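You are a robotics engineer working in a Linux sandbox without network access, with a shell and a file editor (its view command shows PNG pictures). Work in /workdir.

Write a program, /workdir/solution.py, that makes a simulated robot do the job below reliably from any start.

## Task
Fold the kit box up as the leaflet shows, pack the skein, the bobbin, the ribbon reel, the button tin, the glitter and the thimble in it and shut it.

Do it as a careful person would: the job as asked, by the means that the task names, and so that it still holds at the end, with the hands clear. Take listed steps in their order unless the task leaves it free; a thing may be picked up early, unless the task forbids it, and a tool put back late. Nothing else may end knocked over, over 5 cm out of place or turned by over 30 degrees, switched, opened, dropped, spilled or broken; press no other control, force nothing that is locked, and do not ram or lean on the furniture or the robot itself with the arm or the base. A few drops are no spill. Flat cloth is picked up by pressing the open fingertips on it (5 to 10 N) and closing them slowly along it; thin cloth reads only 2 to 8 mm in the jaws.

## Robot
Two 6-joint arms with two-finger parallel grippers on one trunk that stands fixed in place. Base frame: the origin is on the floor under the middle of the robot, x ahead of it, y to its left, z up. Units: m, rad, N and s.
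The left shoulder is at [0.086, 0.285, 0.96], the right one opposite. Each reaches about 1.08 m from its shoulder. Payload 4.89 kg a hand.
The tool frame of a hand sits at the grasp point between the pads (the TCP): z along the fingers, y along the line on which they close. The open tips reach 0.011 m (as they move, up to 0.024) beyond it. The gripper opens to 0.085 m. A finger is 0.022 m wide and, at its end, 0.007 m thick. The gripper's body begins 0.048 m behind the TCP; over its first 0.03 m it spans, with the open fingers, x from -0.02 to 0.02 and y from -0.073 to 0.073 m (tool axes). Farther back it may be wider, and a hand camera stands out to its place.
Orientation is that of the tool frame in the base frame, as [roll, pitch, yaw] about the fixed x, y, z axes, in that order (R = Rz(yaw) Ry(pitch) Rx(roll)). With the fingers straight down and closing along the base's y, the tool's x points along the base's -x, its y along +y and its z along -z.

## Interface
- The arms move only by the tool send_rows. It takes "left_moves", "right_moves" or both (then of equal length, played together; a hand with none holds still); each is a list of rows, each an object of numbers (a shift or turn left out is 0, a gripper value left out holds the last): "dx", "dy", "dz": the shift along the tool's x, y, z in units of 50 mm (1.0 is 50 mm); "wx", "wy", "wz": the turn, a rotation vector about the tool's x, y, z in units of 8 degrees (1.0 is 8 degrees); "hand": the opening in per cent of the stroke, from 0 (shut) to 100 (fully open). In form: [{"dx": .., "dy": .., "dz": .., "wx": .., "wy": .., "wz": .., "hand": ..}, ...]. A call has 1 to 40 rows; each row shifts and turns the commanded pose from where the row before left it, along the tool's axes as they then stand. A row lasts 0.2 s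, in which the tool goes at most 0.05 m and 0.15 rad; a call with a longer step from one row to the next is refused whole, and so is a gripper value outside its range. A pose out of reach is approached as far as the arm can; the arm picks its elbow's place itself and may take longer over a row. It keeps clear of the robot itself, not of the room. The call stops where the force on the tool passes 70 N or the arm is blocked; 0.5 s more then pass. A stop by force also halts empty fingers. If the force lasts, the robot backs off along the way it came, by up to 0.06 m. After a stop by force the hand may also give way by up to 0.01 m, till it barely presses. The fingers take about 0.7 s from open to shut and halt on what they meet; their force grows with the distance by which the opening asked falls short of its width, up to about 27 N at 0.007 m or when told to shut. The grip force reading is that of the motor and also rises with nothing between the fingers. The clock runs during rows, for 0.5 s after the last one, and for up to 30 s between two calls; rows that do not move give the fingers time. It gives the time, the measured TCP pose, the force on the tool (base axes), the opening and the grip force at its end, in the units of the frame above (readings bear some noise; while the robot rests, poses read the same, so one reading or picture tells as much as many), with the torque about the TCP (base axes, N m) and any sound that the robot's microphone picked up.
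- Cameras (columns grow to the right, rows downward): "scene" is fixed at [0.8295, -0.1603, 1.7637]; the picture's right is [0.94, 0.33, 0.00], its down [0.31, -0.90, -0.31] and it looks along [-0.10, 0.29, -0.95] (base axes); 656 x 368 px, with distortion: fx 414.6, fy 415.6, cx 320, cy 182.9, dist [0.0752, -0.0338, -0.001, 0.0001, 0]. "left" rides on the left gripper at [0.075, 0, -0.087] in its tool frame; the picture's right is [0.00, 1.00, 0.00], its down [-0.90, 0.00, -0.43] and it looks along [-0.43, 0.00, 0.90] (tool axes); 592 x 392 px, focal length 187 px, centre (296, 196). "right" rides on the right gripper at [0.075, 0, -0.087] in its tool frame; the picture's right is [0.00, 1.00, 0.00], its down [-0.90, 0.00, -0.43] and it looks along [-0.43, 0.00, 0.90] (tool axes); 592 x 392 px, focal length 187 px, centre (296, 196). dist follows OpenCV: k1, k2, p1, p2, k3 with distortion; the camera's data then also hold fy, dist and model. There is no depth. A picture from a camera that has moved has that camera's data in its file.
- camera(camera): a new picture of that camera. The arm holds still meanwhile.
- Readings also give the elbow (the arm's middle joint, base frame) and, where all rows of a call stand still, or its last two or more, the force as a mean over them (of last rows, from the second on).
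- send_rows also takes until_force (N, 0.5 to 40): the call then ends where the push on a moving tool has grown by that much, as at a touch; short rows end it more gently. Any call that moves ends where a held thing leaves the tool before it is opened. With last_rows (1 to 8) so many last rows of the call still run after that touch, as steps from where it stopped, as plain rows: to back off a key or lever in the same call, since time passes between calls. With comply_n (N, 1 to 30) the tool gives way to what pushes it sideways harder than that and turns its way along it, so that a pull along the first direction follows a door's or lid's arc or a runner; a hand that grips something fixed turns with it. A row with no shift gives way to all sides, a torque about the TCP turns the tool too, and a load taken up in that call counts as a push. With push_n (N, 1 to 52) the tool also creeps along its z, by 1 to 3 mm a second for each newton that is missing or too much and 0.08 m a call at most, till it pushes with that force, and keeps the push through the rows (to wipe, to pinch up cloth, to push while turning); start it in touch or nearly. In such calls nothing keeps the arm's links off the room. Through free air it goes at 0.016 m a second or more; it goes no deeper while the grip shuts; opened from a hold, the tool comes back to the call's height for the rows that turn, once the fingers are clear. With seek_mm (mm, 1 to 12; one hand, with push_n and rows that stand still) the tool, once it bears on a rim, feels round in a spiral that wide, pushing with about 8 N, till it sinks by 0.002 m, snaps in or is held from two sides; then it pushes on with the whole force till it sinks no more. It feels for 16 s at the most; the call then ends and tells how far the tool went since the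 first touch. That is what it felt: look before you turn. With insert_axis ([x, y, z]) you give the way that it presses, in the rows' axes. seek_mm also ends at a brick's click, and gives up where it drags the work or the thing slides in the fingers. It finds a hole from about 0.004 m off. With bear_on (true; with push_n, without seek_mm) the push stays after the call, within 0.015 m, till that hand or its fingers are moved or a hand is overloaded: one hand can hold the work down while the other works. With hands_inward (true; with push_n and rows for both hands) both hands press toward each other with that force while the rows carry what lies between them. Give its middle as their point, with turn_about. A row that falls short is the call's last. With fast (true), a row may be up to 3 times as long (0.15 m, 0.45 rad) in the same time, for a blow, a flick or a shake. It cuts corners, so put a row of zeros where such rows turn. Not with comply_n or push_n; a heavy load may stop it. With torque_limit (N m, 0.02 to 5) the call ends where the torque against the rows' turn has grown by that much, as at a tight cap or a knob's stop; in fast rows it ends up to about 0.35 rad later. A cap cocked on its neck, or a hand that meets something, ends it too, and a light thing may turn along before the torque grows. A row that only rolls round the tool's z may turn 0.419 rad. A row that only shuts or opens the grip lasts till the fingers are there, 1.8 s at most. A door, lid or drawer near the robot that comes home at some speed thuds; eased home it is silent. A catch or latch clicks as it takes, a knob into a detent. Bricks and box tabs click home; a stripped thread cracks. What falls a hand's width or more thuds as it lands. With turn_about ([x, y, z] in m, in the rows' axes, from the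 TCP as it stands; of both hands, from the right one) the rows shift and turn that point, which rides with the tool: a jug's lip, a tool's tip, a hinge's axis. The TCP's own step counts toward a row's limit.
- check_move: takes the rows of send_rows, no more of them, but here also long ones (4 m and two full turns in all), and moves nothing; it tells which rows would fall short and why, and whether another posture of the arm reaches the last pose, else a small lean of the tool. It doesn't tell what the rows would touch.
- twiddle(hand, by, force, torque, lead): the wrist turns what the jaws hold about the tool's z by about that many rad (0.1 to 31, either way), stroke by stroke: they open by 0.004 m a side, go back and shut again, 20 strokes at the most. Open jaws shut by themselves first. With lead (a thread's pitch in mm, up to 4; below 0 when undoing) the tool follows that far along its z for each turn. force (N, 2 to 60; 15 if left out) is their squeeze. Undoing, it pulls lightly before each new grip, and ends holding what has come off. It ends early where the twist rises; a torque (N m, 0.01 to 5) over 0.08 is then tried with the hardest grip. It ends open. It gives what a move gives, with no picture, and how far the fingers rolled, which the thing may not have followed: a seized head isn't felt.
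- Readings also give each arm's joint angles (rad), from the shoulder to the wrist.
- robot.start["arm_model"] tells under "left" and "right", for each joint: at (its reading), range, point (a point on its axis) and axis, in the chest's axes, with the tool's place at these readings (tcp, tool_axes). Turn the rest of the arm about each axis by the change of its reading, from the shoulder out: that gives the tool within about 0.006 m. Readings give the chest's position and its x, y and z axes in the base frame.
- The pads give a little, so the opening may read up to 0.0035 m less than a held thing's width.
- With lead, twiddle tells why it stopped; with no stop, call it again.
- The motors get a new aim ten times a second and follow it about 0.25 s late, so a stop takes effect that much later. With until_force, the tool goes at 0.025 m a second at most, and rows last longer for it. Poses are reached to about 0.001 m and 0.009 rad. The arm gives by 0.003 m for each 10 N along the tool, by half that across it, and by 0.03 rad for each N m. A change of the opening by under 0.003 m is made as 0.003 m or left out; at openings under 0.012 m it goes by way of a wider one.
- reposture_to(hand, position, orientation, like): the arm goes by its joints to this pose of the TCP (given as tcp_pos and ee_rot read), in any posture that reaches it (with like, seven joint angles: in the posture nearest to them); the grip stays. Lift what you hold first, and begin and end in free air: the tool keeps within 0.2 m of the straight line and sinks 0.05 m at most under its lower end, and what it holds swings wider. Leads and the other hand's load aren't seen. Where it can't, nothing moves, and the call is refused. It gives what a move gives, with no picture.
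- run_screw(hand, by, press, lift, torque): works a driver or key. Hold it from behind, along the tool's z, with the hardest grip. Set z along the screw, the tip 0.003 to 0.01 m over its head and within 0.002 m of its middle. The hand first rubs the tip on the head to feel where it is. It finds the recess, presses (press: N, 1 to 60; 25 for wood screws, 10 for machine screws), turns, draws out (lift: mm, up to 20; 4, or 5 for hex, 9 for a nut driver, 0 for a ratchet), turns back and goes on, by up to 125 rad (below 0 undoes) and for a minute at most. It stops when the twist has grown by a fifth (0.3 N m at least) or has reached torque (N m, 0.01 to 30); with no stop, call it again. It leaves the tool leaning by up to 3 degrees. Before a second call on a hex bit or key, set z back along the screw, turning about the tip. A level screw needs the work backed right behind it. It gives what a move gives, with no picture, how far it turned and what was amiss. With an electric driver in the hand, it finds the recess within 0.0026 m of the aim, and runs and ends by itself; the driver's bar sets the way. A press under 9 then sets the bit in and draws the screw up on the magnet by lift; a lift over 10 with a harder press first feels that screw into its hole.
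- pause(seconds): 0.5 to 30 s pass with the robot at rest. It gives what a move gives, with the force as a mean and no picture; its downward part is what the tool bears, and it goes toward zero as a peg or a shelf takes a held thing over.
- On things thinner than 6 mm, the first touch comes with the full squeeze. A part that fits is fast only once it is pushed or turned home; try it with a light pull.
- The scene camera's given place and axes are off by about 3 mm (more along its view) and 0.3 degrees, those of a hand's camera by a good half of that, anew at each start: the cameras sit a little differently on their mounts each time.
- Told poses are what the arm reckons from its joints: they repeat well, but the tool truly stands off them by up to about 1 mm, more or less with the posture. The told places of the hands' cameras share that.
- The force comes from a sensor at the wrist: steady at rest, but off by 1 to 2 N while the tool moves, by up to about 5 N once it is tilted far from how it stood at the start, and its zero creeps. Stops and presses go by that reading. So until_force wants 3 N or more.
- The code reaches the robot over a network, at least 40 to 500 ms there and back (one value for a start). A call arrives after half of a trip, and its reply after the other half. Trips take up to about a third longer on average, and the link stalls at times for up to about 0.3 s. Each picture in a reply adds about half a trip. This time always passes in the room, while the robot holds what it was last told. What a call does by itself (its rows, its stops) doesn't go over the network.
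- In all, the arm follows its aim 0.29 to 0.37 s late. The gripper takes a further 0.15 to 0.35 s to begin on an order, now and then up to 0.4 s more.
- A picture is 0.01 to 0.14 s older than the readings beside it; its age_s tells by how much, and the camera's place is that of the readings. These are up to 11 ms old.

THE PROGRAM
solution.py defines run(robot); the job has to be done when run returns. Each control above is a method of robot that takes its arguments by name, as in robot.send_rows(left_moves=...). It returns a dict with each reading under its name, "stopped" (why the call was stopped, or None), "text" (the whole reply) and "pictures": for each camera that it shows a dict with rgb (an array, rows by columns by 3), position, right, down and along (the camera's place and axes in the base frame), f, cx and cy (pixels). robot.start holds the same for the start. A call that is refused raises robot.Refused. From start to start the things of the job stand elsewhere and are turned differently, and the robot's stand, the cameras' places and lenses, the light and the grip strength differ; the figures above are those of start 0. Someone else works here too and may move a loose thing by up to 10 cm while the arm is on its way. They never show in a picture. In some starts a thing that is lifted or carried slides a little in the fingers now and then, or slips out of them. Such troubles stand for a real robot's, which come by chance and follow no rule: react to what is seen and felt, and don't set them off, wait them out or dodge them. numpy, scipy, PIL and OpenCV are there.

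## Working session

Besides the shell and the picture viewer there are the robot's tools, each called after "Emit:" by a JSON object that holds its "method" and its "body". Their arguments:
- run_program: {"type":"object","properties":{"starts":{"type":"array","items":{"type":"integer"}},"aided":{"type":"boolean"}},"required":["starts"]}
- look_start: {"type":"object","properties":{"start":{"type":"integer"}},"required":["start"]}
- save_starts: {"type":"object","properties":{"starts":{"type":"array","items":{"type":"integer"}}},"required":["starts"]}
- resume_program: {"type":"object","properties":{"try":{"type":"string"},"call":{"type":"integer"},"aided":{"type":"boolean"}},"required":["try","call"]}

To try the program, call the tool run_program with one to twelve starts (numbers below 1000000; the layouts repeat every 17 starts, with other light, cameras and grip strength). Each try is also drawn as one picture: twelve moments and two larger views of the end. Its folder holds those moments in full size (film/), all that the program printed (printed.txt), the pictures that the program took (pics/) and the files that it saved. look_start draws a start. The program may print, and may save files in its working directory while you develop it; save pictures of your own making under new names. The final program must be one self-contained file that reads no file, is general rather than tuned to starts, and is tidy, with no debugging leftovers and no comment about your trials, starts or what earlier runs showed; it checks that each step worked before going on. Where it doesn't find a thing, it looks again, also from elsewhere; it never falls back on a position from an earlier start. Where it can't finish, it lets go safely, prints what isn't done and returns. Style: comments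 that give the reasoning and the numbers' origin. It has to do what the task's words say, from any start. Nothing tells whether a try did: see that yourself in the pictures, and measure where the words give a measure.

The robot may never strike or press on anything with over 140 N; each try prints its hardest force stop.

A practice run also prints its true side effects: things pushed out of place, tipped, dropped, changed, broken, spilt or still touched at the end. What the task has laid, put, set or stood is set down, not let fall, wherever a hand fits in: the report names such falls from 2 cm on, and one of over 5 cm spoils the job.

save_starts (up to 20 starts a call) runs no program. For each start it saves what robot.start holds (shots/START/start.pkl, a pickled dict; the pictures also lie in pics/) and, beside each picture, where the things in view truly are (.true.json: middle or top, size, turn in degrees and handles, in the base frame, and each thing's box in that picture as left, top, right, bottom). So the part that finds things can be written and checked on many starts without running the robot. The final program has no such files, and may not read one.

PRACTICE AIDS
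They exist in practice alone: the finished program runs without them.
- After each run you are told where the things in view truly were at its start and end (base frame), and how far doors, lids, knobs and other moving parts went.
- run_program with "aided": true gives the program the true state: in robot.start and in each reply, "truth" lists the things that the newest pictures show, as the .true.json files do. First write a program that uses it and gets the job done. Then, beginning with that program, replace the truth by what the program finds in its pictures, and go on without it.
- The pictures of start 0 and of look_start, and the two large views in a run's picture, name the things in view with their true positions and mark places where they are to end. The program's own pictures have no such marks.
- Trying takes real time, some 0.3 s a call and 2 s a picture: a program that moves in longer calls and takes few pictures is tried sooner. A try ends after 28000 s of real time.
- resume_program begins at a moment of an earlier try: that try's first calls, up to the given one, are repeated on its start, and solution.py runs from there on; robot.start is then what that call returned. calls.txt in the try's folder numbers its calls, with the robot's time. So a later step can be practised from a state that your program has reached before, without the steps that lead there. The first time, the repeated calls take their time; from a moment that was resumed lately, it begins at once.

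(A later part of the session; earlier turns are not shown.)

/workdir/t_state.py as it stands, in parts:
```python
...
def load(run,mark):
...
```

Emit:
{"method": "run_program", "body": {"starts": [130,131,132,133,134,135,136,137,138,139,140,141]}}

```text
start 130: the program ran to its end; ended at 833 s after 433 calls; force stops 0; side effects: none; picture: runs/103_start130/film.png
truly, at the start (base frame, m): kit box middle [0.549, 0.365, 0.741], turned 101.0 degrees; skein middle [0.895, 0.345, 0.756], turned 115.0 degrees; kit box inside top [0.548, 0.364, 0.743], turned 101.0 degrees; bobbin middle [0.79, 0.295, 0.753], turned -52.0 degrees; ribbon reel middle [0.892, 0.237, 0.749], turned -12.0 degrees; button tin middle [0.799, 0.21, 0.75], turned -106.0 degrees; glitter middle [0.895, 0.527, 0.752], turned 159.0 degrees; thimble middle [0.915, 0.421, 0.751], turned -44.0 degrees; leaflet middle [0.618, 0.68, 0.873], turned 0.0 degrees; kit box right side middle [0.526, 0.48, 0.741], turned to 0.0 degrees (shut 90.0, open 0.0); kit box right front ear middle [0.637, 0.502, 0.741], turned to -0.0 degrees (shut 90.0, open 0.0); kit box right back ear middle [0.417, 0.457, 0.741], turned to 0.0 degrees (shut 90.0, open 0.0); kit box left back ear middle [0.463, 0.228, 0.741], turned to 0.0 degrees (shut 90.0, open 0.0); kit box left side middle [0.572, 0.25, 0.741], turned to 0.0 degrees (shut 90.0, open 0.0); kit box front wall middle [0.66, 0.387, 0.741], turned to -0.0 degrees (shut 90.0, open 0.0); kit box back wall middle [0.439, 0.343, 0.741], turned to -0.0 degrees (shut 90.0, open 0.0)
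truly, at the end (base frame, m): kit box inside top [0.554, 0.354, 0.743], turned 131.0 degrees; kit box wall top middle [0.618, 0.41, 0.792], turned to 92.3 degrees (shut 90.0, open 0.0); kit box lid middle [0.549, 0.351, 0.792], turned to 92.8 degrees (shut 90.0, open 0.0); kit box inner wall middle [0.615, 0.408, 0.767], turned to 86.9 degrees (shut 90.0, open 0.0); kit box front wall middle [0.62, 0.413, 0.767], turned to 89.5 degrees (shut 90.0, open 0.0); kit box right lid wing middle [0.495, 0.418, 0.772], turned to 90.4 degrees (shut 90.0, open 0.0); kit box right side middle [0.494, 0.424, 0.767], turned to 89.5 degrees (shut 90.0, open 0.0); kit box left lid wing middle [0.609, 0.287, 0.772], turned to 90.2 degrees (shut 90.0, open 0.0); kit box left side middle [0.615, 0.286, 0.767], turned to 89.9 degrees (shut 90.0, open 0.0); kit box back wall middle [0.489, 0.298, 0.767], turned to 87.6 degrees (shut 90.0, open 0.0); leaflet middle [0.618, 0.68, 0.873], turned 0.0 degrees
truly, parts that move: kit box right side turns from 90 (shut) to 0 (open) degrees: 0 at the start, 0 to 160 on the way, 89.5 at the end; kit box right front ear turns from 90 (shut) to 0 (open) degrees: -0 at the start, -75.4 to 161.3 on the way, 89.6 at the end; kit box right back ear turns from 90 (shut) to 0 (open) degrees: 0 at the start, -75.4 to 159.7 on the way, 90.1 at the end; kit box left back ear turns from 90 (shut) to 0 (open) degrees: 0 at the start, -71.9 to 161.5 on the way, 90.2 at the end; kit box left side turns from 90 (shut) to 0 (open) degrees: 0 at the start, 0 to 158.9 on the way, 89.9 at the end; kit box front wall turns from 90 (shut) to 0 (open) degrees: -0 at the start, -0.1 to 90.6 on the way, 89.5 at the end; kit box back wall turns from 90 (shut) to 0 (open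) degrees: -0 at the start, -0.1 to 90.5 on the way, 87.6 at the end; kit box wall top turns from 90 (shut) to 0 (open) degrees: -0 at the start, -0 to 96.6 on the way, 92.3 at the end
The box is folded, packed and shut.

start 131: the program ran to its end; ended at 793 s after 419 calls; force stops 0; side effects: none; picture: runs/103_start131/film.png
truly, at the start (base frame, m): kit box middle [0.639, 0.273, 0.741], turned 97.0 degrees; skein middle [0.944, 0.317, 0.756], turned 153.0 degrees; kit box inside top [0.637, 0.273, 0.743], turned 97.0 degrees; bobbin middle [1.065, 0.251, 0.753], turned -111.0 degrees; ribbon reel middle [1.036, 0.171, 0.749], turned 72.0 degrees; button tin middle [0.778, 0.1, 0.75], turned -179.0 degrees; glitter middle [0.946, 0.144, 0.752], turned -22.0 degrees; thimble middle [0.848, 0.173, 0.751], turned -30.0 degrees; kit box right back ear middle [0.514, 0.376, 0.741], turned to 0.0 degrees (shut 90.0, open 0.0); kit box right side middle [0.625, 0.389, 0.741], turned to 0.0 degrees (shut 90.0, open 0.0); kit box right lid wing middle [0.405, 0.353, 0.741], turned to 0.0 degrees (shut 90.0, open 0.0); kit box back wall middle [0.527, 0.26, 0.741], turned to -0.0 degrees (shut 90.0, open 0.0); leaflet middle [0.747, 0.59, 0.873], turned 11.0 degrees; kit box lid middle [0.421, 0.247, 0.741], turned to 0.0 degrees (shut 90.0, open 0.0); kit box right front ear middle [0.737, 0.402, 0.741], turned to -0.0 degrees (shut 90.0, open 0.0); kit box front wall middle [0.75, 0.286, 0.741], turned to -0.0 degrees (shut 90.0, open 0.0)
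truly, at the end (base frame, m): kit box inside top [0.555, 0.201, 0.743], turned 131.0 degrees; kit box wall top middle [0.619, 0.257, 0.792], turned to 92.5 degrees (shut 90.0, open 0.0); kit box lid middle [0.551, 0.198, 0.792], turned to 92.9 degrees (shut 90.0, open 0.0); kit box inner wall middle [0.616, 0.255, 0.767], turned to 86.7 degrees (shut 90.0, open 0.0); kit box front wall middle [0.621, 0.259, 0.767], turned to 89.5 degrees (shut 90.0, open 0.0); kit box right lid wing middle [0.496, 0.264, 0.772], turned to 92.2 degrees (shut 90.0, open 0.0); kit box right side middle [0.495, 0.271, 0.767], turned to 89.5 degrees (shut 90.0, open 0.0); kit box left lid wing middle [0.611, 0.134, 0.772], turned to 89.8 degrees (shut 90.0, open 0.0); kit box left side middle [0.616, 0.133, 0.767], turned to 89.9 degrees (shut 90.0, open 0.0); kit box back wall middle [0.49, 0.144, 0.767], turned to 87.7 degrees (shut 90.0, open 0.0); leaflet middle [0.747, 0.59, 0.873], turned 11.0 degrees
truly, parts that move: kit box right back ear turns from 90 (shut) to 0 (open) degrees: 0 at the start, -76.1 to 161 on the way, 91.1 at the end; kit box right side turns from 90 (shut) to 0 (open) degrees: 0 at the start, 0 to 160.2 on the way, 89.5 at the end; kit box right lid wing turns from 90 (shut) to 0 (open) degrees: 0 at the start, 0 to 159 on the way, 92.2 at the end; kit box back wall turns from 90 (shut) to 0 (open) degrees: -0 at the start, -0.2 to 90.5 on the way, 87.7 at the end; kit box lid turns from 90 (shut) to 0 (open) degrees: 0 at the start, -0.6 to 92.9 on the way, 92.9 at the end; kit box right front ear turns from 90 (shut) to 0 (open) degrees: -0 at the start, -76.2 to 161.8 on the way, 89.6 at the end; kit box front wall turns from 90 (shut) to 0 (open) degrees: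 -0 at the start, -0 to 90.6 on the way, 89.5 at the end; kit box left back ear turns from 90 (shut) to 0 (open) degrees: 0 at the start, -74.2 to 161.4 on the way, 91.1 at the end
The box is folded, packed and shut.

start 132: the program ran to its end; ended at 826 s after 425 calls; force stops 0; side effects: none; picture: runs/103_start132/film.png
truly, at the start (base frame, m): kit box middle [0.631, -0.158, 0.741], turned 12.0 degrees; skein middle [1.062, -0.368, 0.756], turned 163.0 degrees; kit box inside top [0.631, -0.157, 0.743], turned 12.0 degrees; bobbin middle [0.964, -0.472, 0.753], turned 48.0 degrees; ribbon reel middle [0.89, -0.294, 0.749], turned -4.0 degrees; button tin middle [0.827, -0.422, 0.75], turned -144.0 degrees; glitter middle [0.931, -0.394, 0.752], turned 66.0 degrees; thimble middle [0.855, -0.537, 0.751], turned 63.0 degrees; kit box right lid wing middle [0.689, 0.082, 0.741], turned to 0.0 degrees (shut 90.0, open 0.0); kit box lid middle [0.586, 0.056, 0.741], turned to 0.0 degrees (shut 90.0, open 0.0); kit box right back ear middle [0.722, -0.025, 0.741], turned to 0.0 degrees (shut 90.0, open 0.0); kit box back wall middle [0.608, -0.049, 0.741], turned to -0.0 degrees (shut 90.0, open 0.0); kit box lid flap middle [0.564, 0.156, 0.741], turned to 0.0 degrees (shut 90.0, open 0.0); kit box left front ear middle [0.54, -0.293, 0.741], turned to -0.0 degrees (shut 90.0, open 0.0); kit box left lid wing middle [0.48, 0.037, 0.741], turned to 0.0 degrees (shut 90.0, open 0.0); kit box right side middle [0.746, -0.134, 0.741], turned to 0.0 degrees (shut 90.0, open 0.0)
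truly, at the end (base frame, m): kit box inside top [0.624, -0.076, 0.743], turned 79.0 degrees; kit box wall top middle [0.707, -0.092, 0.792], turned to 92.6 degrees (shut 90.0, open 0.0); kit box lid middle [0.619, -0.075, 0.792], turned to 92.3 degrees (shut 90.0, open 0.0); kit box inner wall middle [0.704, -0.091, 0.767], turned to 86.6 degrees (shut 90.0, open 0.0); kit box front wall middle [0.711, -0.093, 0.767], turned to 89.5 degrees (shut 90.0, open 0.0); kit box right lid wing middle [0.638, 0.01, 0.773], turned to 89.6 degrees (shut 90.0, open 0.0); kit box right side middle [0.642, 0.013, 0.767], turned to 89.9 degrees (shut 90.0, open 0.0); kit box left lid wing middle [0.606, -0.16, 0.773], turned to 92.9 degrees (shut 90.0, open 0.0); kit box left side middle [0.608, -0.166, 0.767], turned to 89.9 degrees (shut 90.0, open 0.0); kit box back wall middle [0.539, -0.06, 0.767], turned to 87.6 degrees (shut 90.0, open 0.0); leaflet middle [0.988, -0.034, 0.873], turned -49.0 degrees
truly, parts that move: kit box right lid wing turns from 90 (shut) to 0 (open) degrees: 0 at the start, 0 to 159.7 on the way, 89.6 at the end; kit box lid turns from 90 (shut) to 0 (open) degrees: 0 at the start, -1 to 92.4 on the way, 92.3 at the end; kit box right back ear turns from 90 (shut) to 0 (open) degrees: 0 at the start, -75.8 to 161 on the way, 90.6 at the end; kit box back wall turns from 90 (shut) to 0 (open) degrees: -0 at the start, -0.1 to 90.5 on the way, 87.6 at the end; kit box lid flap turns from 90 (shut) to 0 (open) degrees: 0 at the start, 0 to 123.2 on the way, 87.3 at the end; kit box left front ear turns from 90 (shut) to 0 (open) degrees: -0 at the start, -74.3 to 159.9 on the way, 89.6 at the end; kit box left lid wing turns from 90 (shut) to 0 (open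) degrees: 0 at the start, 0 to 160 on the way, 92.9 at the end; kit box right side turns from 90 (shut) to 0 (open) degrees: 0 at the start, 0 to 160.1 on the way, 89.9 at the end
The glitter gave trouble: stopped in row 19 (right hand): the held thing left the tool
The box is folded, packed and shut.

start 133: the program ran to its end; ended at 900 s after 425 calls; force stops 0; side effects: none; picture: runs/103_start133/film.png
truly, at the start (base frame, m): kit box middle [0.65, 0.323, 0.741], turned 85.0 degrees; skein middle [0.996, 0.185, 0.756], turned 154.0 degrees; kit box inside top [0.649, 0.323, 0.743], turned 85.0 degrees; bobbin middle [0.906, 0.214, 0.753], turned 67.0 degrees; ribbon reel middle [0.813, 0.187, 0.749], turned -46.0 degrees; button tin middle [0.955, 0.419, 0.75], turned 135.0 degrees; glitter middle [0.963, 0.277, 0.752], turned -27.0 degrees; thimble middle [0.877, 0.165, 0.751], turned 134.0 degrees; leaflet middle [0.613, 0.632, 0.873], turned -11.0 degrees; kit box right back ear middle [0.548, 0.449, 0.741], turned to 0.0 degrees (shut 90.0, open 0.0); kit box right side middle [0.659, 0.44, 0.741], turned to 0.0 degrees (shut 90.0, open 0.0); kit box right lid wing middle [0.437, 0.447, 0.741], turned to 0.0 degrees (shut 90.0, open 0.0); kit box back wall middle [0.538, 0.332, 0.741], turned to -0.0 degrees (shut 90.0, open 0.0); kit box right front ear middle [0.772, 0.431, 0.741], turned to -0.0 degrees (shut 90.0, open 0.0); kit box lid middle [0.432, 0.34, 0.741], turned to 0.0 degrees (shut 90.0, open 0.0); kit box front wall middle [0.762, 0.314, 0.741], turned to -0.0 degrees (shut 90.0, open 0.0)
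truly, at the end (base frame, m): kit box middle [0.522, 0.303, 0.741], turned 141.0 degrees; kit box inside top [0.521, 0.302, 0.743], turned 141.0 degrees; kit box wall top middle [0.575, 0.368, 0.792], turned to 91.7 degrees (shut 90.0, open 0.0); kit box lid middle [0.518, 0.297, 0.792], turned to 92.9 degrees (shut 90.0, open 0.0); kit box inner wall middle [0.572, 0.365, 0.767], turned to 87.5 degrees (shut 90.0, open 0.0); kit box front wall middle [0.577, 0.371, 0.767], turned to 89.4 degrees (shut 90.0, open 0.0); kit box right lid wing middle [0.452, 0.354, 0.772], turned to 90.4 degrees (shut 90.0, open 0.0); kit box right side middle [0.451, 0.36, 0.767], turned to 89.6 degrees (shut 90.0, open 0.0); kit box left lid wing middle [0.588, 0.245, 0.772], turned to 90.3 degrees (shut 90.0, open 0.0); kit box left side middle [0.594, 0.245, 0.767], turned to 89.9 degrees (shut 90.0, open 0.0); kit box back wall middle [0.467, 0.235, 0.767], turned to 87.7 degrees (shut 90.0, open 0.0); leaflet middle [0.613, 0.632, 0.873], turned -11.0 degrees
truly, parts that move: kit box right back ear turns from 90 (shut) to 0 (open) degrees: 0 at the start, -75.9 to 160.3 on the way, 90.5 at the end; kit box right side turns from 90 (shut) to 0 (open) degrees: 0 at the start, 0 to 160.1 on the way, 89.6 at the end; kit box right lid wing turns from 90 (shut) to 0 (open) degrees: 0 at the start, 0 to 158.8 on the way, 90.4 at the end; kit box back wall turns from 90 (shut) to 0 (open) degrees: -0 at the start, -0.1 to 90.5 on the way, 87.7 at the end; kit box right front ear turns from 90 (shut) to 0 (open) degrees: -0 at the start, -75.9 to 160.4 on the way, 89.6 at the end; kit box lid turns from 90 (shut) to 0 (open) degrees: 0 at the start, -0.4 to 92.9 on the way, 92.9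 at the end; kit box front wall turns from 90 (shut) to 0 (open) degrees: -0 at the start, -0.1 to 90.6 on the way, 89.4 at the end; kit box left back ear turns from 90 (shut) to 0 (open) degrees: 0 at the start, -73.1 to 161 on the way, 90.5 at the end
The box is folded, packed and shut.

start 134: the program ran to its end; ended at 836 s after 401 calls; force stops 0; side effects: none; picture: runs/103_start134/film.png
truly, at the start (base frame, m): kit box middle [0.655, 0.314, 0.741], turned 97.0 degrees; skein middle [0.968, 0.383, 0.756], turned -89.0 degrees; kit box inside top [0.653, 0.313, 0.743], turned 97.0 degrees; bobbin middle [0.866, 0.207, 0.753], turned 50.0 degrees; ribbon reel middle [0.9, 0.395, 0.749], turned -80.0 degrees; button tin middle [1.01, 0.157, 0.75], turned -26.0 degrees; glitter middle [0.871, 0.084, 0.752], turned 115.0 degrees; thimble middle [0.995, 0.098, 0.751], turned -123.0 degrees; kit box right back ear middle [0.531, 0.417, 0.741], turned to 0.0 degrees (shut 90.0, open 0.0); kit box right side middle [0.642, 0.43, 0.741], turned to 0.0 degrees (shut 90.0, open 0.0); kit box right lid wing middle [0.422, 0.394, 0.741], turned to 0.0 degrees (shut 90.0, open 0.0); leaflet middle [0.789, 0.584, 0.873], turned 5.0 degrees; kit box back wall middle [0.544, 0.301, 0.741], turned to -0.0 degrees (shut 90.0, open 0.0); kit box right front ear middle [0.754, 0.443, 0.741], turned to -0.0 degrees (shut 90.0, open 0.0); kit box lid middle [0.437, 0.289, 0.741], turned to 0.0 degrees (shut 90.0, open 0.0); kit box left back ear middle [0.557, 0.185, 0.741], turned to 0.0 degrees (shut 90.0, open 0.0)
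truly, at the end (base frame, m): kit box inside top [0.594, 0.152, 0.743], turned 88.0 degrees; kit box wall top middle [0.68, 0.149, 0.792], turned to 93.4 degrees (shut 90.0, open 0.0); kit box lid middle [0.589, 0.153, 0.793], turned to 92.1 degrees (shut 90.0, open 0.0); kit box inner wall middle [0.676, 0.149, 0.767], turned to 85.8 degrees (shut 90.0, open 0.0); kit box front wall middle [0.683, 0.149, 0.767], turned to 89.5 degrees (shut 90.0, open 0.0); kit box right lid wing middle [0.596, 0.238, 0.773], turned to 93.7 degrees (shut 90.0, open 0.0); kit box right side middle [0.6, 0.244, 0.767], turned to 89.9 degrees (shut 90.0, open 0.0); kit box left lid wing middle [0.589, 0.066, 0.773], turned to 89.8 degrees (shut 90.0, open 0.0); kit box left side middle [0.592, 0.061, 0.767], turned to 89.9 degrees (shut 90.0, open 0.0); kit box back wall middle [0.508, 0.156, 0.767], turned to 87.6 degrees (shut 90.0, open 0.0)
truly, parts that move: kit box right back ear turns from 90 (shut) to 0 (open) degrees: 0 at the start, -75.4 to 160.9 on the way, 90.9 at the end; kit box right side turns from 90 (shut) to 0 (open) degrees: 0 at the start, 0 to 160 on the way, 89.9 at the end; kit box right lid wing turns from 90 (shut) to 0 (open) degrees: 0 at the start, 0 to 160.7 on the way, 93.7 at the end; kit box back wall turns from 90 (shut) to 0 (open) degrees: -0 at the start, -0.2 to 90.5 on the way, 87.6 at the end; kit box right front ear turns from 90 (shut) to 0 (open) degrees: -0 at the start, -75.4 to 161.3 on the way, 89.6 at the end; kit box lid turns from 90 (shut) to 0 (open) degrees: 0 at the start, -0.3 to 92.1 on the way, 92.1 at the end; kit box left back ear turns from 90 (shut) to 0 (open) degrees: 0 at the start, -72.2 to 160.5 on the way, 90.7 at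 the end; kit box front wall turns from 90 (shut) to 0 (open) degrees: -0 at the start, -0 to 90.6 on the way, 89.5 at the end
The box is folded, packed and shut.

start 135: the program ran to its end; ended at 813 s after 396 calls; force stops 0; side effects: none; picture: runs/103_start135/film.png
truly, at the start (base frame, m): kit box middle [0.617, 0.22, 0.741], turned 117.0 degrees; skein middle [0.99, 0.381, 0.756], turned 103.0 degrees; kit box inside top [0.615, 0.219, 0.743], turned 117.0 degrees; bobbin middle [0.831, 0.401, 0.753], turned 69.0 degrees; ribbon reel middle [1.043, 0.114, 0.749], turned 134.0 degrees; button tin middle [0.893, 0.241, 0.75], turned -65.0 degrees; glitter middle [0.905, 0.427, 0.752], turned -152.0 degrees; thimble middle [0.836, 0.118, 0.751], turned -77.0 degrees; leaflet middle [0.645, 0.545, 0.873], turned -1.0 degrees; kit box left back ear middle [0.571, 0.065, 0.741], turned to 0.0 degrees (shut 90.0, open 0.0); kit box left lid wing middle [0.468, 0.023, 0.741], turned to 0.0 degrees (shut 90.0, open 0.0); kit box left side middle [0.671, 0.116, 0.741], turned to 0.0 degrees (shut 90.0, open 0.0); kit box right side middle [0.563, 0.324, 0.741], turned to 0.0 degrees (shut 90.0, open 0.0); kit box right back ear middle [0.464, 0.272, 0.741], turned to 0.0 degrees (shut 90.0, open 0.0); kit box back wall middle [0.517, 0.168, 0.741], turned to -0.0 degrees (shut 90.0, open 0.0); kit box lid middle [0.422, 0.119, 0.741], turned to -0.0 degrees (shut 90.0, open 0.0)
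truly, at the end (base frame, m): kit box middle [0.638, 0.23, 0.741], turned 118.0 degrees; kit box inside top [0.637, 0.229, 0.743], turned 118.0 degrees; kit box wall top middle [0.712, 0.268, 0.792], turned to 93.1 degrees (shut 90.0, open 0.0); kit box lid middle [0.632, 0.226, 0.792], turned to 92.4 degrees (shut 90.0, open 0.0); kit box inner wall middle [0.709, 0.267, 0.767], turned to 86.1 degrees (shut 90.0, open 0.0); kit box front wall middle [0.715, 0.27, 0.767], turned to 89.5 degrees (shut 90.0, open 0.0); kit box right lid wing middle [0.594, 0.305, 0.773], turned to 89.4 degrees (shut 90.0, open 0.0); kit box right side middle [0.595, 0.311, 0.767], turned to 89.9 degrees (shut 90.0, open 0.0); kit box left lid wing middle [0.675, 0.151, 0.773], turned to 91.2 degrees (shut 90.0, open 0.0); kit box left side middle [0.681, 0.149, 0.767], turned to 89.9 degrees (shut 90.0, open 0.0); kit box back wall middle [0.561, 0.189, 0.767], turned to 87.7 degrees (shut 90.0, open 0.0); leaflet middle [0.645, 0.545, 0.873], turned -1.0 degrees
truly, parts that move: kit box left back ear turns from 90 (shut) to 0 (open) degrees: 0 at the start, -72 to 162 on the way, 91.4 at the end; kit box left lid wing turns from 90 (shut) to 0 (open) degrees: 0 at the start, 0 to 157.1 on the way, 91.2 at the end; kit box left side turns from 90 (shut) to 0 (open) degrees: 0 at the start, 0 to 158.9 on the way, 89.9 at the end; kit box right side turns from 90 (shut) to 0 (open) degrees: 0 at the start, 0 to 159.3 on the way, 89.9 at the end; kit box right back ear turns from 90 (shut) to 0 (open) degrees: 0 at the start, -73 to 162.9 on the way, 91.3 at the end; kit box back wall turns from 90 (shut) to 0 (open) degrees: -0 at the start, -0.1 to 90.6 on the way, 87.7 at the end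; kit box lid turns from 90 (shut) to 0 (open) degrees: -0 at the start, -0.4 to 92.4 on the way, 92.4 at the end; kit box front wall turns from 90 (shut) to 0 (open) degrees: -0 at the start, -0.1 to 90.6 on the way, 89.5 at the end
The box is folded, packed and shut.

start 136: the program ran to its end; ended at 812 s after 429 calls; force stops 0; side effects: none; picture: runs/103_start136/film.png
truly, at the start (base frame, m): kit box middle [0.626, 0.231, 0.741], turned 103.0 degrees; skein middle [1.079, 0.239, 0.756], turned -86.0 degrees; kit box inside top [0.625, 0.231, 0.743], turned 103.0 degrees; bobbin middle [0.88, 0.362, 0.753], turned 143.0 degrees; ribbon reel middle [1.035, 0.065, 0.749], turned 67.0 degrees; button tin middle [0.951, 0.15, 0.75], turned -91.0 degrees; glitter middle [0.825, 0.07, 0.752], turned -24.0 degrees; thimble middle [1.004, 0.141, 0.751], turned 42.0 degrees; leaflet middle [0.735, 0.502, 0.873], turned 2.0 degrees; kit box right side middle [0.6, 0.345, 0.741], turned to 0.0 degrees (shut 90.0, open 0.0); kit box right back ear middle [0.491, 0.32, 0.741], turned to 0.0 degrees (shut 90.0, open 0.0); kit box right front ear middle [0.71, 0.371, 0.741], turned to -0.0 degrees (shut 90.0, open 0.0); kit box back wall middle [0.517, 0.206, 0.741], turned to -0.0 degrees (shut 90.0, open 0.0); kit box front wall middle [0.736, 0.257, 0.741], turned to -0.0 degrees (shut 90.0, open 0.0); kit box left back ear middle [0.544, 0.092, 0.741], turned to 0.0 degrees (shut 90.0, open 0.0); kit box wall top middle [0.764, 0.263, 0.741], turned to -0.0 degrees (shut 90.0, open 0.0)
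truly, at the end (base frame, m): kit box inside top [0.552, 0.152, 0.743], turned 131.0 degrees; kit box wall top middle [0.616, 0.208, 0.792], turned to 91.7 degrees (shut 90.0, open 0.0); kit box lid middle [0.548, 0.149, 0.791], turned to 93.0 degrees (shut 90.0, open 0.0); kit box lid flap middle [0.61, 0.203, 0.769], turned to 86.8 degrees (shut 90.0, open 0.0); kit box inner wall middle [0.613, 0.206, 0.767], turned to 87.5 degrees (shut 90.0, open 0.0); kit box front wall middle [0.619, 0.21, 0.767], turned to 89.4 degrees (shut 90.0, open 0.0); kit box right lid wing middle [0.493, 0.216, 0.772], turned to 89.4 degrees (shut 90.0, open 0.0); kit box right side middle [0.493, 0.222, 0.767], turned to 89.8 degrees (shut 90.0, open 0.0); kit box left lid wing middle [0.608, 0.085, 0.772], turned to 90.8 degrees (shut 90.0, open 0.0); kit box left side middle [0.614, 0.084, 0.767], turned to 89.9 degrees (shut 90.0, open 0.0); kit box back wall middle [0.487, 0.095, 0.767], turned to 87.8 degrees (shut 90.0, open 0.0); leaflet middle [0.735, 0.502, 0.873], turned 2.0 degrees
truly, parts that move: kit box right side turns from 90 (shut) to 0 (open) degrees: 0 at the start, 0 to 159.6 on the way, 89.8 at the end; kit box right back ear turns from 90 (shut) to 0 (open) degrees: 0 at the start, -74 to 163.4 on the way, 91.2 at the end; kit box right front ear turns from 90 (shut) to 0 (open) degrees: -0 at the start, -74 to 165.3 on the way, 89.6 at the end; kit box back wall turns from 90 (shut) to 0 (open) degrees: -0 at the start, -0.1 to 90.5 on the way, 87.8 at the end; kit box front wall turns from 90 (shut) to 0 (open) degrees: -0 at the start, -0.1 to 90.6 on the way, 89.4 at the end; kit box left back ear turns from 90 (shut) to 0 (open) degrees: 0 at the start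, -73 to 160.5 on the way, 91.3 at the end; kit box wall top turns from 90 (shut) to 0 (open) degrees: -0 at the start, -0 to 96.6 on the way, 91.7 at the end; kit box left side turns from 90 (shut) to 0 (open) degrees: 0 at the start, 0 to 159.2 on the way, 89.9 at the end
The box is folded, packed and shut.

start 137: the program ran to its end; ended at 938 s after 419 calls; force stops 0; side effects: none; picture: runs/103_start137/film.png
truly, at the start (base frame, m): kit box middle [0.568, 0.358, 0.741], turned 86.0 degrees; skein middle [0.978, 0.419, 0.756], turned -134.0 degrees; kit box inside top [0.566, 0.359, 0.743], turned 86.0 degrees; bobbin middle [1.035, 0.231, 0.753], turned 42.0 degrees; ribbon reel middle [0.863, 0.223, 0.749], turned 67.0 degrees; button tin middle [0.846, 0.441, 0.75], turned -95.0 degrees; glitter middle [0.884, 0.356, 0.752], turned 25.0 degrees; thimble middle [0.828, 0.34, 0.751], turned -145.0 degrees; kit box right back ear middle [0.463, 0.482, 0.741], turned to 0.0 degrees (shut 90.0, open 0.0); kit box right lid wing middle [0.352, 0.479, 0.741], turned to 0.0 degrees (shut 90.0, open 0.0); kit box back wall middle [0.456, 0.365, 0.741], turned to -0.0 degrees (shut 90.0, open 0.0); kit box lid middle [0.349, 0.372, 0.741], turned to 0.0 degrees (shut 90.0, open 0.0); kit box right side middle [0.575, 0.475, 0.741], turned to 0.0 degrees (shut 90.0, open 0.0); kit box lid flap middle [0.247, 0.378, 0.741], turned to 0.0 degrees (shut 90.0, open 0.0); kit box left side middle [0.561, 0.241, 0.741], turned to 0.0 degrees (shut 90.0, open 0.0); kit box left lid wing middle [0.339, 0.265, 0.741], turned to 0.0 degrees (shut 90.0, open 0.0)
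truly, at the end (base frame, m): kit box inside top [0.524, 0.304, 0.743], turned 141.0 degrees; kit box wall top middle [0.578, 0.37, 0.792], turned to 92.0 degrees (shut 90.0, open 0.0); kit box lid middle [0.521, 0.3, 0.79], turned to 93.5 degrees (shut 90.0, open 0.0); kit box inner wall middle [0.576, 0.367, 0.767], turned to 87.2 degrees (shut 90.0, open 0.0); kit box front wall middle [0.58, 0.372, 0.767], turned to 89.4 degrees (shut 90.0, open 0.0); kit box right side middle [0.454, 0.363, 0.767], turned to 89.7 degrees (shut 90.0, open 0.0); kit box left lid wing middle [0.59, 0.247, 0.771], turned to 89.7 degrees (shut 90.0, open 0.0); kit box left side middle [0.596, 0.247, 0.767], turned to 89.9 degrees (shut 90.0, open 0.0); kit box back wall middle [0.47, 0.237, 0.767], turned to 87.9 degrees (shut 90.0, open 0.0); leaflet middle [0.673, 0.725, 0.873], turned 2.0 degrees
truly, parts that move: kit box right back ear turns from 90 (shut) to 0 (open) degrees: 0 at the start, -74.5 to 161 on the way, 91.8 at the end; kit box right lid wing turns from 90 (shut) to 0 (open) degrees: 0 at the start, 0 to 160.3 on the way, 93.5 at the end; kit box back wall turns from 90 (shut) to 0 (open) degrees: -0 at the start, -0.2 to 90.5 on the way, 87.9 at the end; kit box lid turns from 90 (shut) to 0 (open) degrees: 0 at the start, -0.5 to 93.5 on the way, 93.5 at the end; kit box right side turns from 90 (shut) to 0 (open) degrees: 0 at the start, 0 to 159.7 on the way, 89.7 at the end; kit box lid flap turns from 90 (shut) to 0 (open) degrees: 0 at the start, 0 to 120.1 on the way, 86.3 at the end; kit box left side turns from 90 (shut) to 0 (open) degrees: 0 at the start, 0 to 159.1 on the way, 89.9 at the end; kit box left lid wing turns from 90 (shut) to 0 (open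) degrees: 0 at the start, -2.3 to 157.6 on the way, 89.7 at the end
The box is folded, packed and shut.

start 138: the program ran to its end; ended at 823 s after 422 calls; force stops 0; side effects: none; picture: runs/103_start138/film.png
truly, at the start (base frame, m): kit box middle [0.621, 0.357, 0.741], turned 99.0 degrees; skein middle [0.895, 0.447, 0.756], turned 60.0 degrees; kit box inside top [0.62, 0.356, 0.743], turned 99.0 degrees; bobbin middle [0.984, 0.354, 0.753], turned -179.0 degrees; ribbon reel middle [1.022, 0.235, 0.749], turned 56.0 degrees; button tin middle [0.899, 0.319, 0.75], turned 69.0 degrees; glitter middle [0.912, 0.226, 0.752], turned -30.0 degrees; thimble middle [0.857, 0.192, 0.751], turned -17.0 degrees; kit box right back ear middle [0.492, 0.455, 0.741], turned to 0.0 degrees (shut 90.0, open 0.0); kit box right lid wing middle [0.385, 0.427, 0.741], turned to 0.0 degrees (shut 90.0, open 0.0); kit box right side middle [0.603, 0.472, 0.741], turned to 0.0 degrees (shut 90.0, open 0.0); kit box back wall middle [0.51, 0.339, 0.741], turned to -0.0 degrees (shut 90.0, open 0.0); kit box lid middle [0.405, 0.322, 0.741], turned to 0.0 degrees (shut 90.0, open 0.0); leaflet middle [0.616, 0.684, 0.873], turned 1.0 degrees; kit box lid flap middle [0.304, 0.306, 0.741], turned to 0.0 degrees (shut 90.0, open 0.0); kit box right front ear middle [0.714, 0.49, 0.741], turned to -0.0 degrees (shut 90.0, open 0.0)
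truly, at the end (base frame, m): kit box inside top [0.494, 0.303, 0.743], turned 131.0 degrees; kit box wall top middle [0.558, 0.36, 0.792], turned to 92.9 degrees (shut 90.0, open 0.0); kit box lid middle [0.49, 0.3, 0.791], turned to 93.3 degrees (shut 90.0, open 0.0); kit box inner wall middle [0.555, 0.357, 0.767], turned to 86.3 degrees (shut 90.0, open 0.0); kit box front wall middle [0.561, 0.362, 0.767], turned to 89.5 degrees (shut 90.0, open 0.0); kit box right lid wing middle [0.435, 0.366, 0.771], turned to 92.7 degrees (shut 90.0, open 0.0); kit box right side middle [0.435, 0.373, 0.767], turned to 89.7 degrees (shut 90.0, open 0.0); kit box left lid wing middle [0.55, 0.236, 0.771], turned to 88.8 degrees (shut 90.0, open 0.0); kit box left side middle [0.556, 0.236, 0.767], turned to 89.9 degrees (shut 90.0, open 0.0); kit box back wall middle [0.43, 0.246, 0.767], turned to 87.8 degrees (shut 90.0, open 0.0); leaflet middle [0.616, 0.684, 0.873], turned 1.0 degrees
truly, parts that move: kit box right back ear turns from 90 (shut) to 0 (open) degrees: 0 at the start, -75.1 to 160.4 on the way, 91.3 at the end; kit box right lid wing turns from 90 (shut) to 0 (open) degrees: 0 at the start, 0 to 159.7 on the way, 92.7 at the end; kit box right side turns from 90 (shut) to 0 (open) degrees: 0 at the start, 0 to 159.9 on the way, 89.7 at the end; kit box back wall turns from 90 (shut) to 0 (open) degrees: -0 at the start, -0.2 to 90.5 on the way, 87.8 at the end; kit box lid turns from 90 (shut) to 0 (open) degrees: 0 at the start, -3.9 to 93.3 on the way, 93.3 at the end; kit box lid flap turns from 90 (shut) to 0 (open) degrees: 0 at the start, 0 to 119.7 on the way, 86.5 at the end; kit box right front ear turns from 90 (shut) to 0 (open) degrees: -0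 at the start, -75.1 to 159 on the way, 89.6 at the end; kit box front wall turns from 90 (shut) to 0 (open) degrees: -0 at the start, -0 to 90.6 on the way, 89.5 at the end
The box is folded, packed and shut.

start 139: the program ran to its end; ended at 832 s after 412 calls; force stops 0; side effects: none; picture: runs/103_start139/film.png
truly, at the start (base frame, m): kit box middle [0.58, 0.221, 0.741], turned 103.0 degrees; skein middle [0.855, 0.314, 0.756], turned 132.0 degrees; kit box inside top [0.578, 0.221, 0.743], turned 103.0 degrees; bobbin middle [1.046, 0.244, 0.753], turned 83.0 degrees; ribbon reel middle [0.992, 0.099, 0.749], turned -137.0 degrees; button tin middle [0.914, 0.121, 0.75], turned 79.0 degrees; glitter middle [0.992, 0.306, 0.752], turned 99.0 degrees; thimble middle [0.935, 0.322, 0.751], turned -94.0 degrees; leaflet middle [0.575, 0.493, 0.873], turned 1.0 degrees; kit box right side middle [0.554, 0.335, 0.741], turned to 0.0 degrees (shut 90.0, open 0.0); kit box right back ear middle [0.445, 0.311, 0.741], turned to 0.0 degrees (shut 90.0, open 0.0); kit box left back ear middle [0.497, 0.082, 0.741], turned to 0.0 degrees (shut 90.0, open 0.0); kit box right front ear middle [0.664, 0.36, 0.741], turned to -0.0 degrees (shut 90.0, open 0.0); kit box left side middle [0.606, 0.107, 0.741], turned to 0.0 degrees (shut 90.0, open 0.0); kit box left lid wing middle [0.387, 0.068, 0.741], turned to 0.0 degrees (shut 90.0, open 0.0); kit box right lid wing middle [0.339, 0.276, 0.741], turned to 0.0 degrees (shut 90.0, open 0.0)
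truly, at the end (base frame, m): kit box inside top [0.631, 0.1, 0.743], turned 87.0 degrees; kit box wall top middle [0.716, 0.095, 0.792], turned to 92.3 degrees (shut 90.0, open 0.0); kit box lid middle [0.625, 0.101, 0.792], turned to 92.6 degrees (shut 90.0, open 0.0); kit box lid flap middle [0.708, 0.096, 0.77], turned to 87.1 degrees (shut 90.0, open 0.0); kit box inner wall middle [0.712, 0.096, 0.767], turned to 86.9 degrees (shut 90.0, open 0.0); kit box front wall middle [0.719, 0.095, 0.767], turned to 89.5 degrees (shut 90.0, open 0.0); kit box right lid wing middle [0.634, 0.186, 0.772], turned to 93.3 degrees (shut 90.0, open 0.0); kit box right side middle [0.638, 0.192, 0.767], turned to 89.9 degrees (shut 90.0, open 0.0); kit box left lid wing middle [0.624, 0.014, 0.772], turned to 89.9 degrees (shut 90.0, open 0.0); kit box left side middle [0.627, 0.009, 0.767], turned to 89.9 degrees (shut 90.0, open 0.0); kit box back wall middle [0.545, 0.105, 0.767], turned to 87.7 degrees (shut 90.0, open 0.0); leaflet middle [0.575, 0.493, 0.873], turned 1.0 degrees
truly, parts that move: kit box right side turns from 90 (shut) to 0 (open) degrees: 0 at the start, 0 to 160 on the way, 89.9 at the end; kit box right back ear turns from 90 (shut) to 0 (open) degrees: 0 at the start, -75.4 to 160.1 on the way, 91.5 at the end; kit box left back ear turns from 90 (shut) to 0 (open) degrees: 0 at the start, -73.4 to 161.9 on the way, 91.4 at the end; kit box right front ear turns from 90 (shut) to 0 (open) degrees: -0 at the start, -75.4 to 160.8 on the way, 89.6 at the end; kit box left side turns from 90 (shut) to 0 (open) degrees: 0 at the start, 0 to 159.4 on the way, 89.9 at the end; kit box left lid wing turns from 90 (shut) to 0 (open) degrees: 0 at the start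, -0.1 to 156.5 on the way, 89.9 at the end; kit box right lid wing turns from 90 (shut) to 0 (open) degrees: 0 at the start, 0 to 160.3 on the way, 93.3 at the end; kit box back wall turns from 90 (shut) to 0 (open) degrees: -0 at the start, -0.5 to 90.5 on the way, 87.7 at the end
The box is folded, packed and shut.

start 140: the program ran to its end; ended at 898 s after 492 calls; force stops 0; side effects: none; picture: runs/103_start140/film.png
truly, at the start (base frame, m): kit box middle [0.645, 0.358, 0.741], turned 86.0 degrees; skein middle [1.033, 0.342, 0.756], turned 78.0 degrees; kit box inside top [0.644, 0.358, 0.743], turned 86.0 degrees; bobbin middle [1.056, 0.167, 0.753], turned 118.0 degrees; ribbon reel middle [1.073, 0.249, 0.749], turned 145.0 degrees; button tin middle [0.944, 0.434, 0.75], turned -89.0 degrees; glitter middle [0.924, 0.313, 0.752], turned 124.0 degrees; thimble middle [0.985, 0.2, 0.751], turned -18.0 degrees; kit box right back ear middle [0.543, 0.483, 0.741], turned to 0.0 degrees (shut 90.0, open 0.0); kit box right lid wing middle [0.431, 0.481, 0.741], turned to 0.0 degrees (shut 90.0, open 0.0); kit box right side middle [0.654, 0.475, 0.741], turned to 0.0 degrees (shut 90.0, open 0.0); kit box back wall middle [0.533, 0.366, 0.741], turned to -0.0 degrees (shut 90.0, open 0.0); leaflet middle [0.783, 0.642, 0.873], turned 5.0 degrees; kit box lid middle [0.427, 0.374, 0.741], turned to 0.0 degrees (shut 90.0, open 0.0); kit box left side middle [0.637, 0.241, 0.741], turned to 0.0 degrees (shut 90.0, open 0.0); kit box left back ear middle [0.525, 0.25, 0.741], turned to 0.0 degrees (shut 90.0, open 0.0)
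truly, at the end (base frame, m): kit box middle [0.498, 0.307, 0.741], turned 141.0 degrees; kit box inside top [0.497, 0.306, 0.743], turned 141.0 degrees; kit box wall top middle [0.55, 0.373, 0.792], turned to 92.7 degrees (shut 90.0, open 0.0); kit box lid middle [0.493, 0.302, 0.791], turned to 93.0 degrees (shut 90.0, open 0.0); kit box inner wall middle [0.547, 0.37, 0.767], turned to 86.5 degrees (shut 90.0, open 0.0); kit box front wall middle [0.552, 0.375, 0.767], turned to 89.5 degrees (shut 90.0, open 0.0); kit box right lid wing middle [0.427, 0.358, 0.772], turned to 90.6 degrees (shut 90.0, open 0.0); kit box right side middle [0.426, 0.365, 0.767], turned to 89.6 degrees (shut 90.0, open 0.0); kit box left lid wing middle [0.563, 0.25, 0.772], turned to 90.0 degrees (shut 90.0, open 0.0); kit box left side middle [0.569, 0.25, 0.767], turned to 89.9 degrees (shut 90.0, open 0.0); kit box back wall middle [0.443, 0.239, 0.767], turned to 87.7 degrees (shut 90.0, open 0.0); leaflet middle [0.783, 0.642, 0.873], turned 5.0 degrees
truly, parts that move: kit box right back ear turns from 90 (shut) to 0 (open) degrees: 0 at the start, -74.9 to 161.6 on the way, 90.4 at the end; kit box right lid wing turns from 90 (shut) to 0 (open) degrees: 0 at the start, 0 to 157.9 on the way, 90.6 at the end; kit box right side turns from 90 (shut) to 0 (open) degrees: 0 at the start, 0 to 159.8 on the way, 89.6 at the end; kit box back wall turns from 90 (shut) to 0 (open) degrees: -0 at the start, -0.2 to 90.5 on the way, 87.7 at the end; kit box lid turns from 90 (shut) to 0 (open) degrees: 0 at the start, -0.6 to 93.1 on the way, 93 at the end; kit box left side turns from 90 (shut) to 0 (open) degrees: 0 at the start, 0 to 159.2 on the way, 89.9 at the end; kit box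 left back ear turns from 90 (shut) to 0 (open) degrees: 0 at the start, -72.7 to 161.2 on the way, 90.5 at the end; kit box lid flap turns from 90 (shut) to 0 (open) degrees: 0 at the start, 0 to 122.1 on the way, 86.7 at the end
The box is folded, packed and shut.

start 141: the program ran to its end; ended at 839 s after 398 calls; force stops 0; side effects: none; picture: runs/103_start141/film.png
truly, at the start (base frame, m): kit box middle [0.651, -0.152, 0.741], turned 53.0 degrees; skein middle [0.952, -0.276, 0.756], turned -167.0 degrees; kit box inside top [0.649, -0.151, 0.743], turned 53.0 degrees; bobbin middle [0.868, -0.49, 0.753], turned 145.0 degrees; ribbon reel middle [0.824, -0.382, 0.749], turned -2.0 degrees; button tin middle [0.912, -0.537, 0.75], turned -153.0 degrees; glitter middle [0.934, -0.405, 0.752], turned -156.0 degrees; thimble middle [0.804, -0.539, 0.751], turned 51.0 degrees; kit box left side middle [0.58, -0.246, 0.741], turned to 0.0 degrees (shut 90.0, open 0.0); kit box left front ear middle [0.67, -0.313, 0.741], turned to -0.0 degrees (shut 90.0, open 0.0); kit box right lid wing middle [0.537, 0.067, 0.741], turned to 0.0 degrees (shut 90.0, open 0.0); kit box right back ear middle [0.632, 0.009, 0.741], turned to 0.0 degrees (shut 90.0, open 0.0); kit box lid middle [0.476, -0.02, 0.741], turned to 0.0 degrees (shut 90.0, open 0.0); kit box back wall middle [0.561, -0.085, 0.741], turned to -0.0 degrees (shut 90.0, open 0.0); kit box left back ear middle [0.491, -0.178, 0.741], turned to 0.0 degrees (shut 90.0, open 0.0); kit box lid flap middle [0.394, 0.042, 0.741], turned to 0.0 degrees (shut 90.0, open 0.0)
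truly, at the end (base frame, m): kit box inside top [0.623, -0.078, 0.743], turned 60.0 degrees; kit box wall top middle [0.697, -0.12, 0.792], turned to 92.8 degrees (shut 90.0, open 0.0); kit box lid middle [0.619, -0.075, 0.792], turned to 92.7 degrees (shut 90.0, open 0.0); kit box inner wall middle [0.694, -0.118, 0.767], turned to 86.4 degrees (shut 90.0, open 0.0); kit box front wall middle [0.7, -0.122, 0.767], turned to 89.5 degrees (shut 90.0, open 0.0); kit box right lid wing middle [0.665, -0.002, 0.772], turned to 91.1 degrees (shut 90.0, open 0.0); kit box right side middle [0.67, 0.001, 0.767], turned to 89.9 degrees (shut 90.0, open 0.0); kit box left lid wing middle [0.578, -0.152, 0.772], turned to 90.0 degrees (shut 90.0, open 0.0); kit box left side middle [0.579, -0.158, 0.767], turned to 89.9 degrees (shut 90.0, open 0.0); kit box back wall middle [0.549, -0.035, 0.767], turned to 87.6 degrees (shut 90.0, open 0.0); leaflet middle [0.895, 0.031, 0.873], turned -51.0 degrees
truly, parts that move: kit box left side turns from 90 (shut) to 0 (open) degrees: 0 at the start, 0 to 159.2 on the way, 89.9 at the end; kit box left front ear turns from 90 (shut) to 0 (open) degrees: -0 at the start, -73 to 160.2 on the way, 89.6 at the end; kit box right lid wing turns from 90 (shut) to 0 (open) degrees: 0 at the start, 0 to 156.7 on the way, 91.1 at the end; kit box right back ear turns from 90 (shut) to 0 (open) degrees: 0 at the start, -73.5 to 160.5 on the way, 90.6 at the end; kit box lid turns from 90 (shut) to 0 (open) degrees: 0 at the start, -0.3 to 92.7 on the way, 92.7 at the end; kit box back wall turns from 90 (shut) to 0 (open) degrees: -0 at the start, -0.1 to 90.5 on the way, 87.6 at the end; kit box left back ear turns from 90 (shut) to 0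 (open) degrees: 0 at the start, -73 to 161.2 on the way, 90.5 at the end; kit box lid flap turns from 90 (shut) to 0 (open) degrees: 0 at the start, 0 to 123.7 on the way, 87.1 at the end
The box is folded, packed and shut.
```

```bash
cd /workdir && cat > t_contents.py <<'E'
import cv2,os,sys,json,numpy as np
def rows(ims,n): return np.vstack([np.hstack(ims[k:k+n]) for k in range(0,len(ims),n)])
opens,ends=[],[]
for run in sys.argv[1:]:
    names=sorted(n[:-4] for n in os.listdir(f'{run}/pics') if n.endswith('png'))
    i=max(k for k,n in enumerate(names) if 'scene' in n)
    def red(n):
        im=cv2.imread(f'{run}/pics/{n}.png')[120:230,240:350].astype(int); return ((im[...,2]>1.6*im[...,1]).mean())
    def far(n): return json.load(open(f'{run}/pics/{n}.json'))['position'][2]<1.02
    # the last view from right above before the lid was moved
    k=next(k for k in range(i-7,0,-1) if red(names[k])>0.4 and far(names[k]) and int(names[k][:3])-int(names[k-1][:3])>1)
    for lst,n in ((opens,names[k]),(ends,names[-1])):
        im=cv2.imread(f'{run}/pics/{n}.png')[20:320,120:470].copy()
        cv2.putText(im,run[-3:]+' '+n,(4,16),0,0.55,(255,0,0),2); lst.append(im)
cv2.imwrite('tmp/a.png',rows(opens,4)); cv2.imwrite('tmp/b.png',rows(ends,4))
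E
python t_contents.py runs/103_start1*; cmp solution.py solution_103.py && cmp solution.py runs/103_start141/solution.py && echo same
```

```text
same
```

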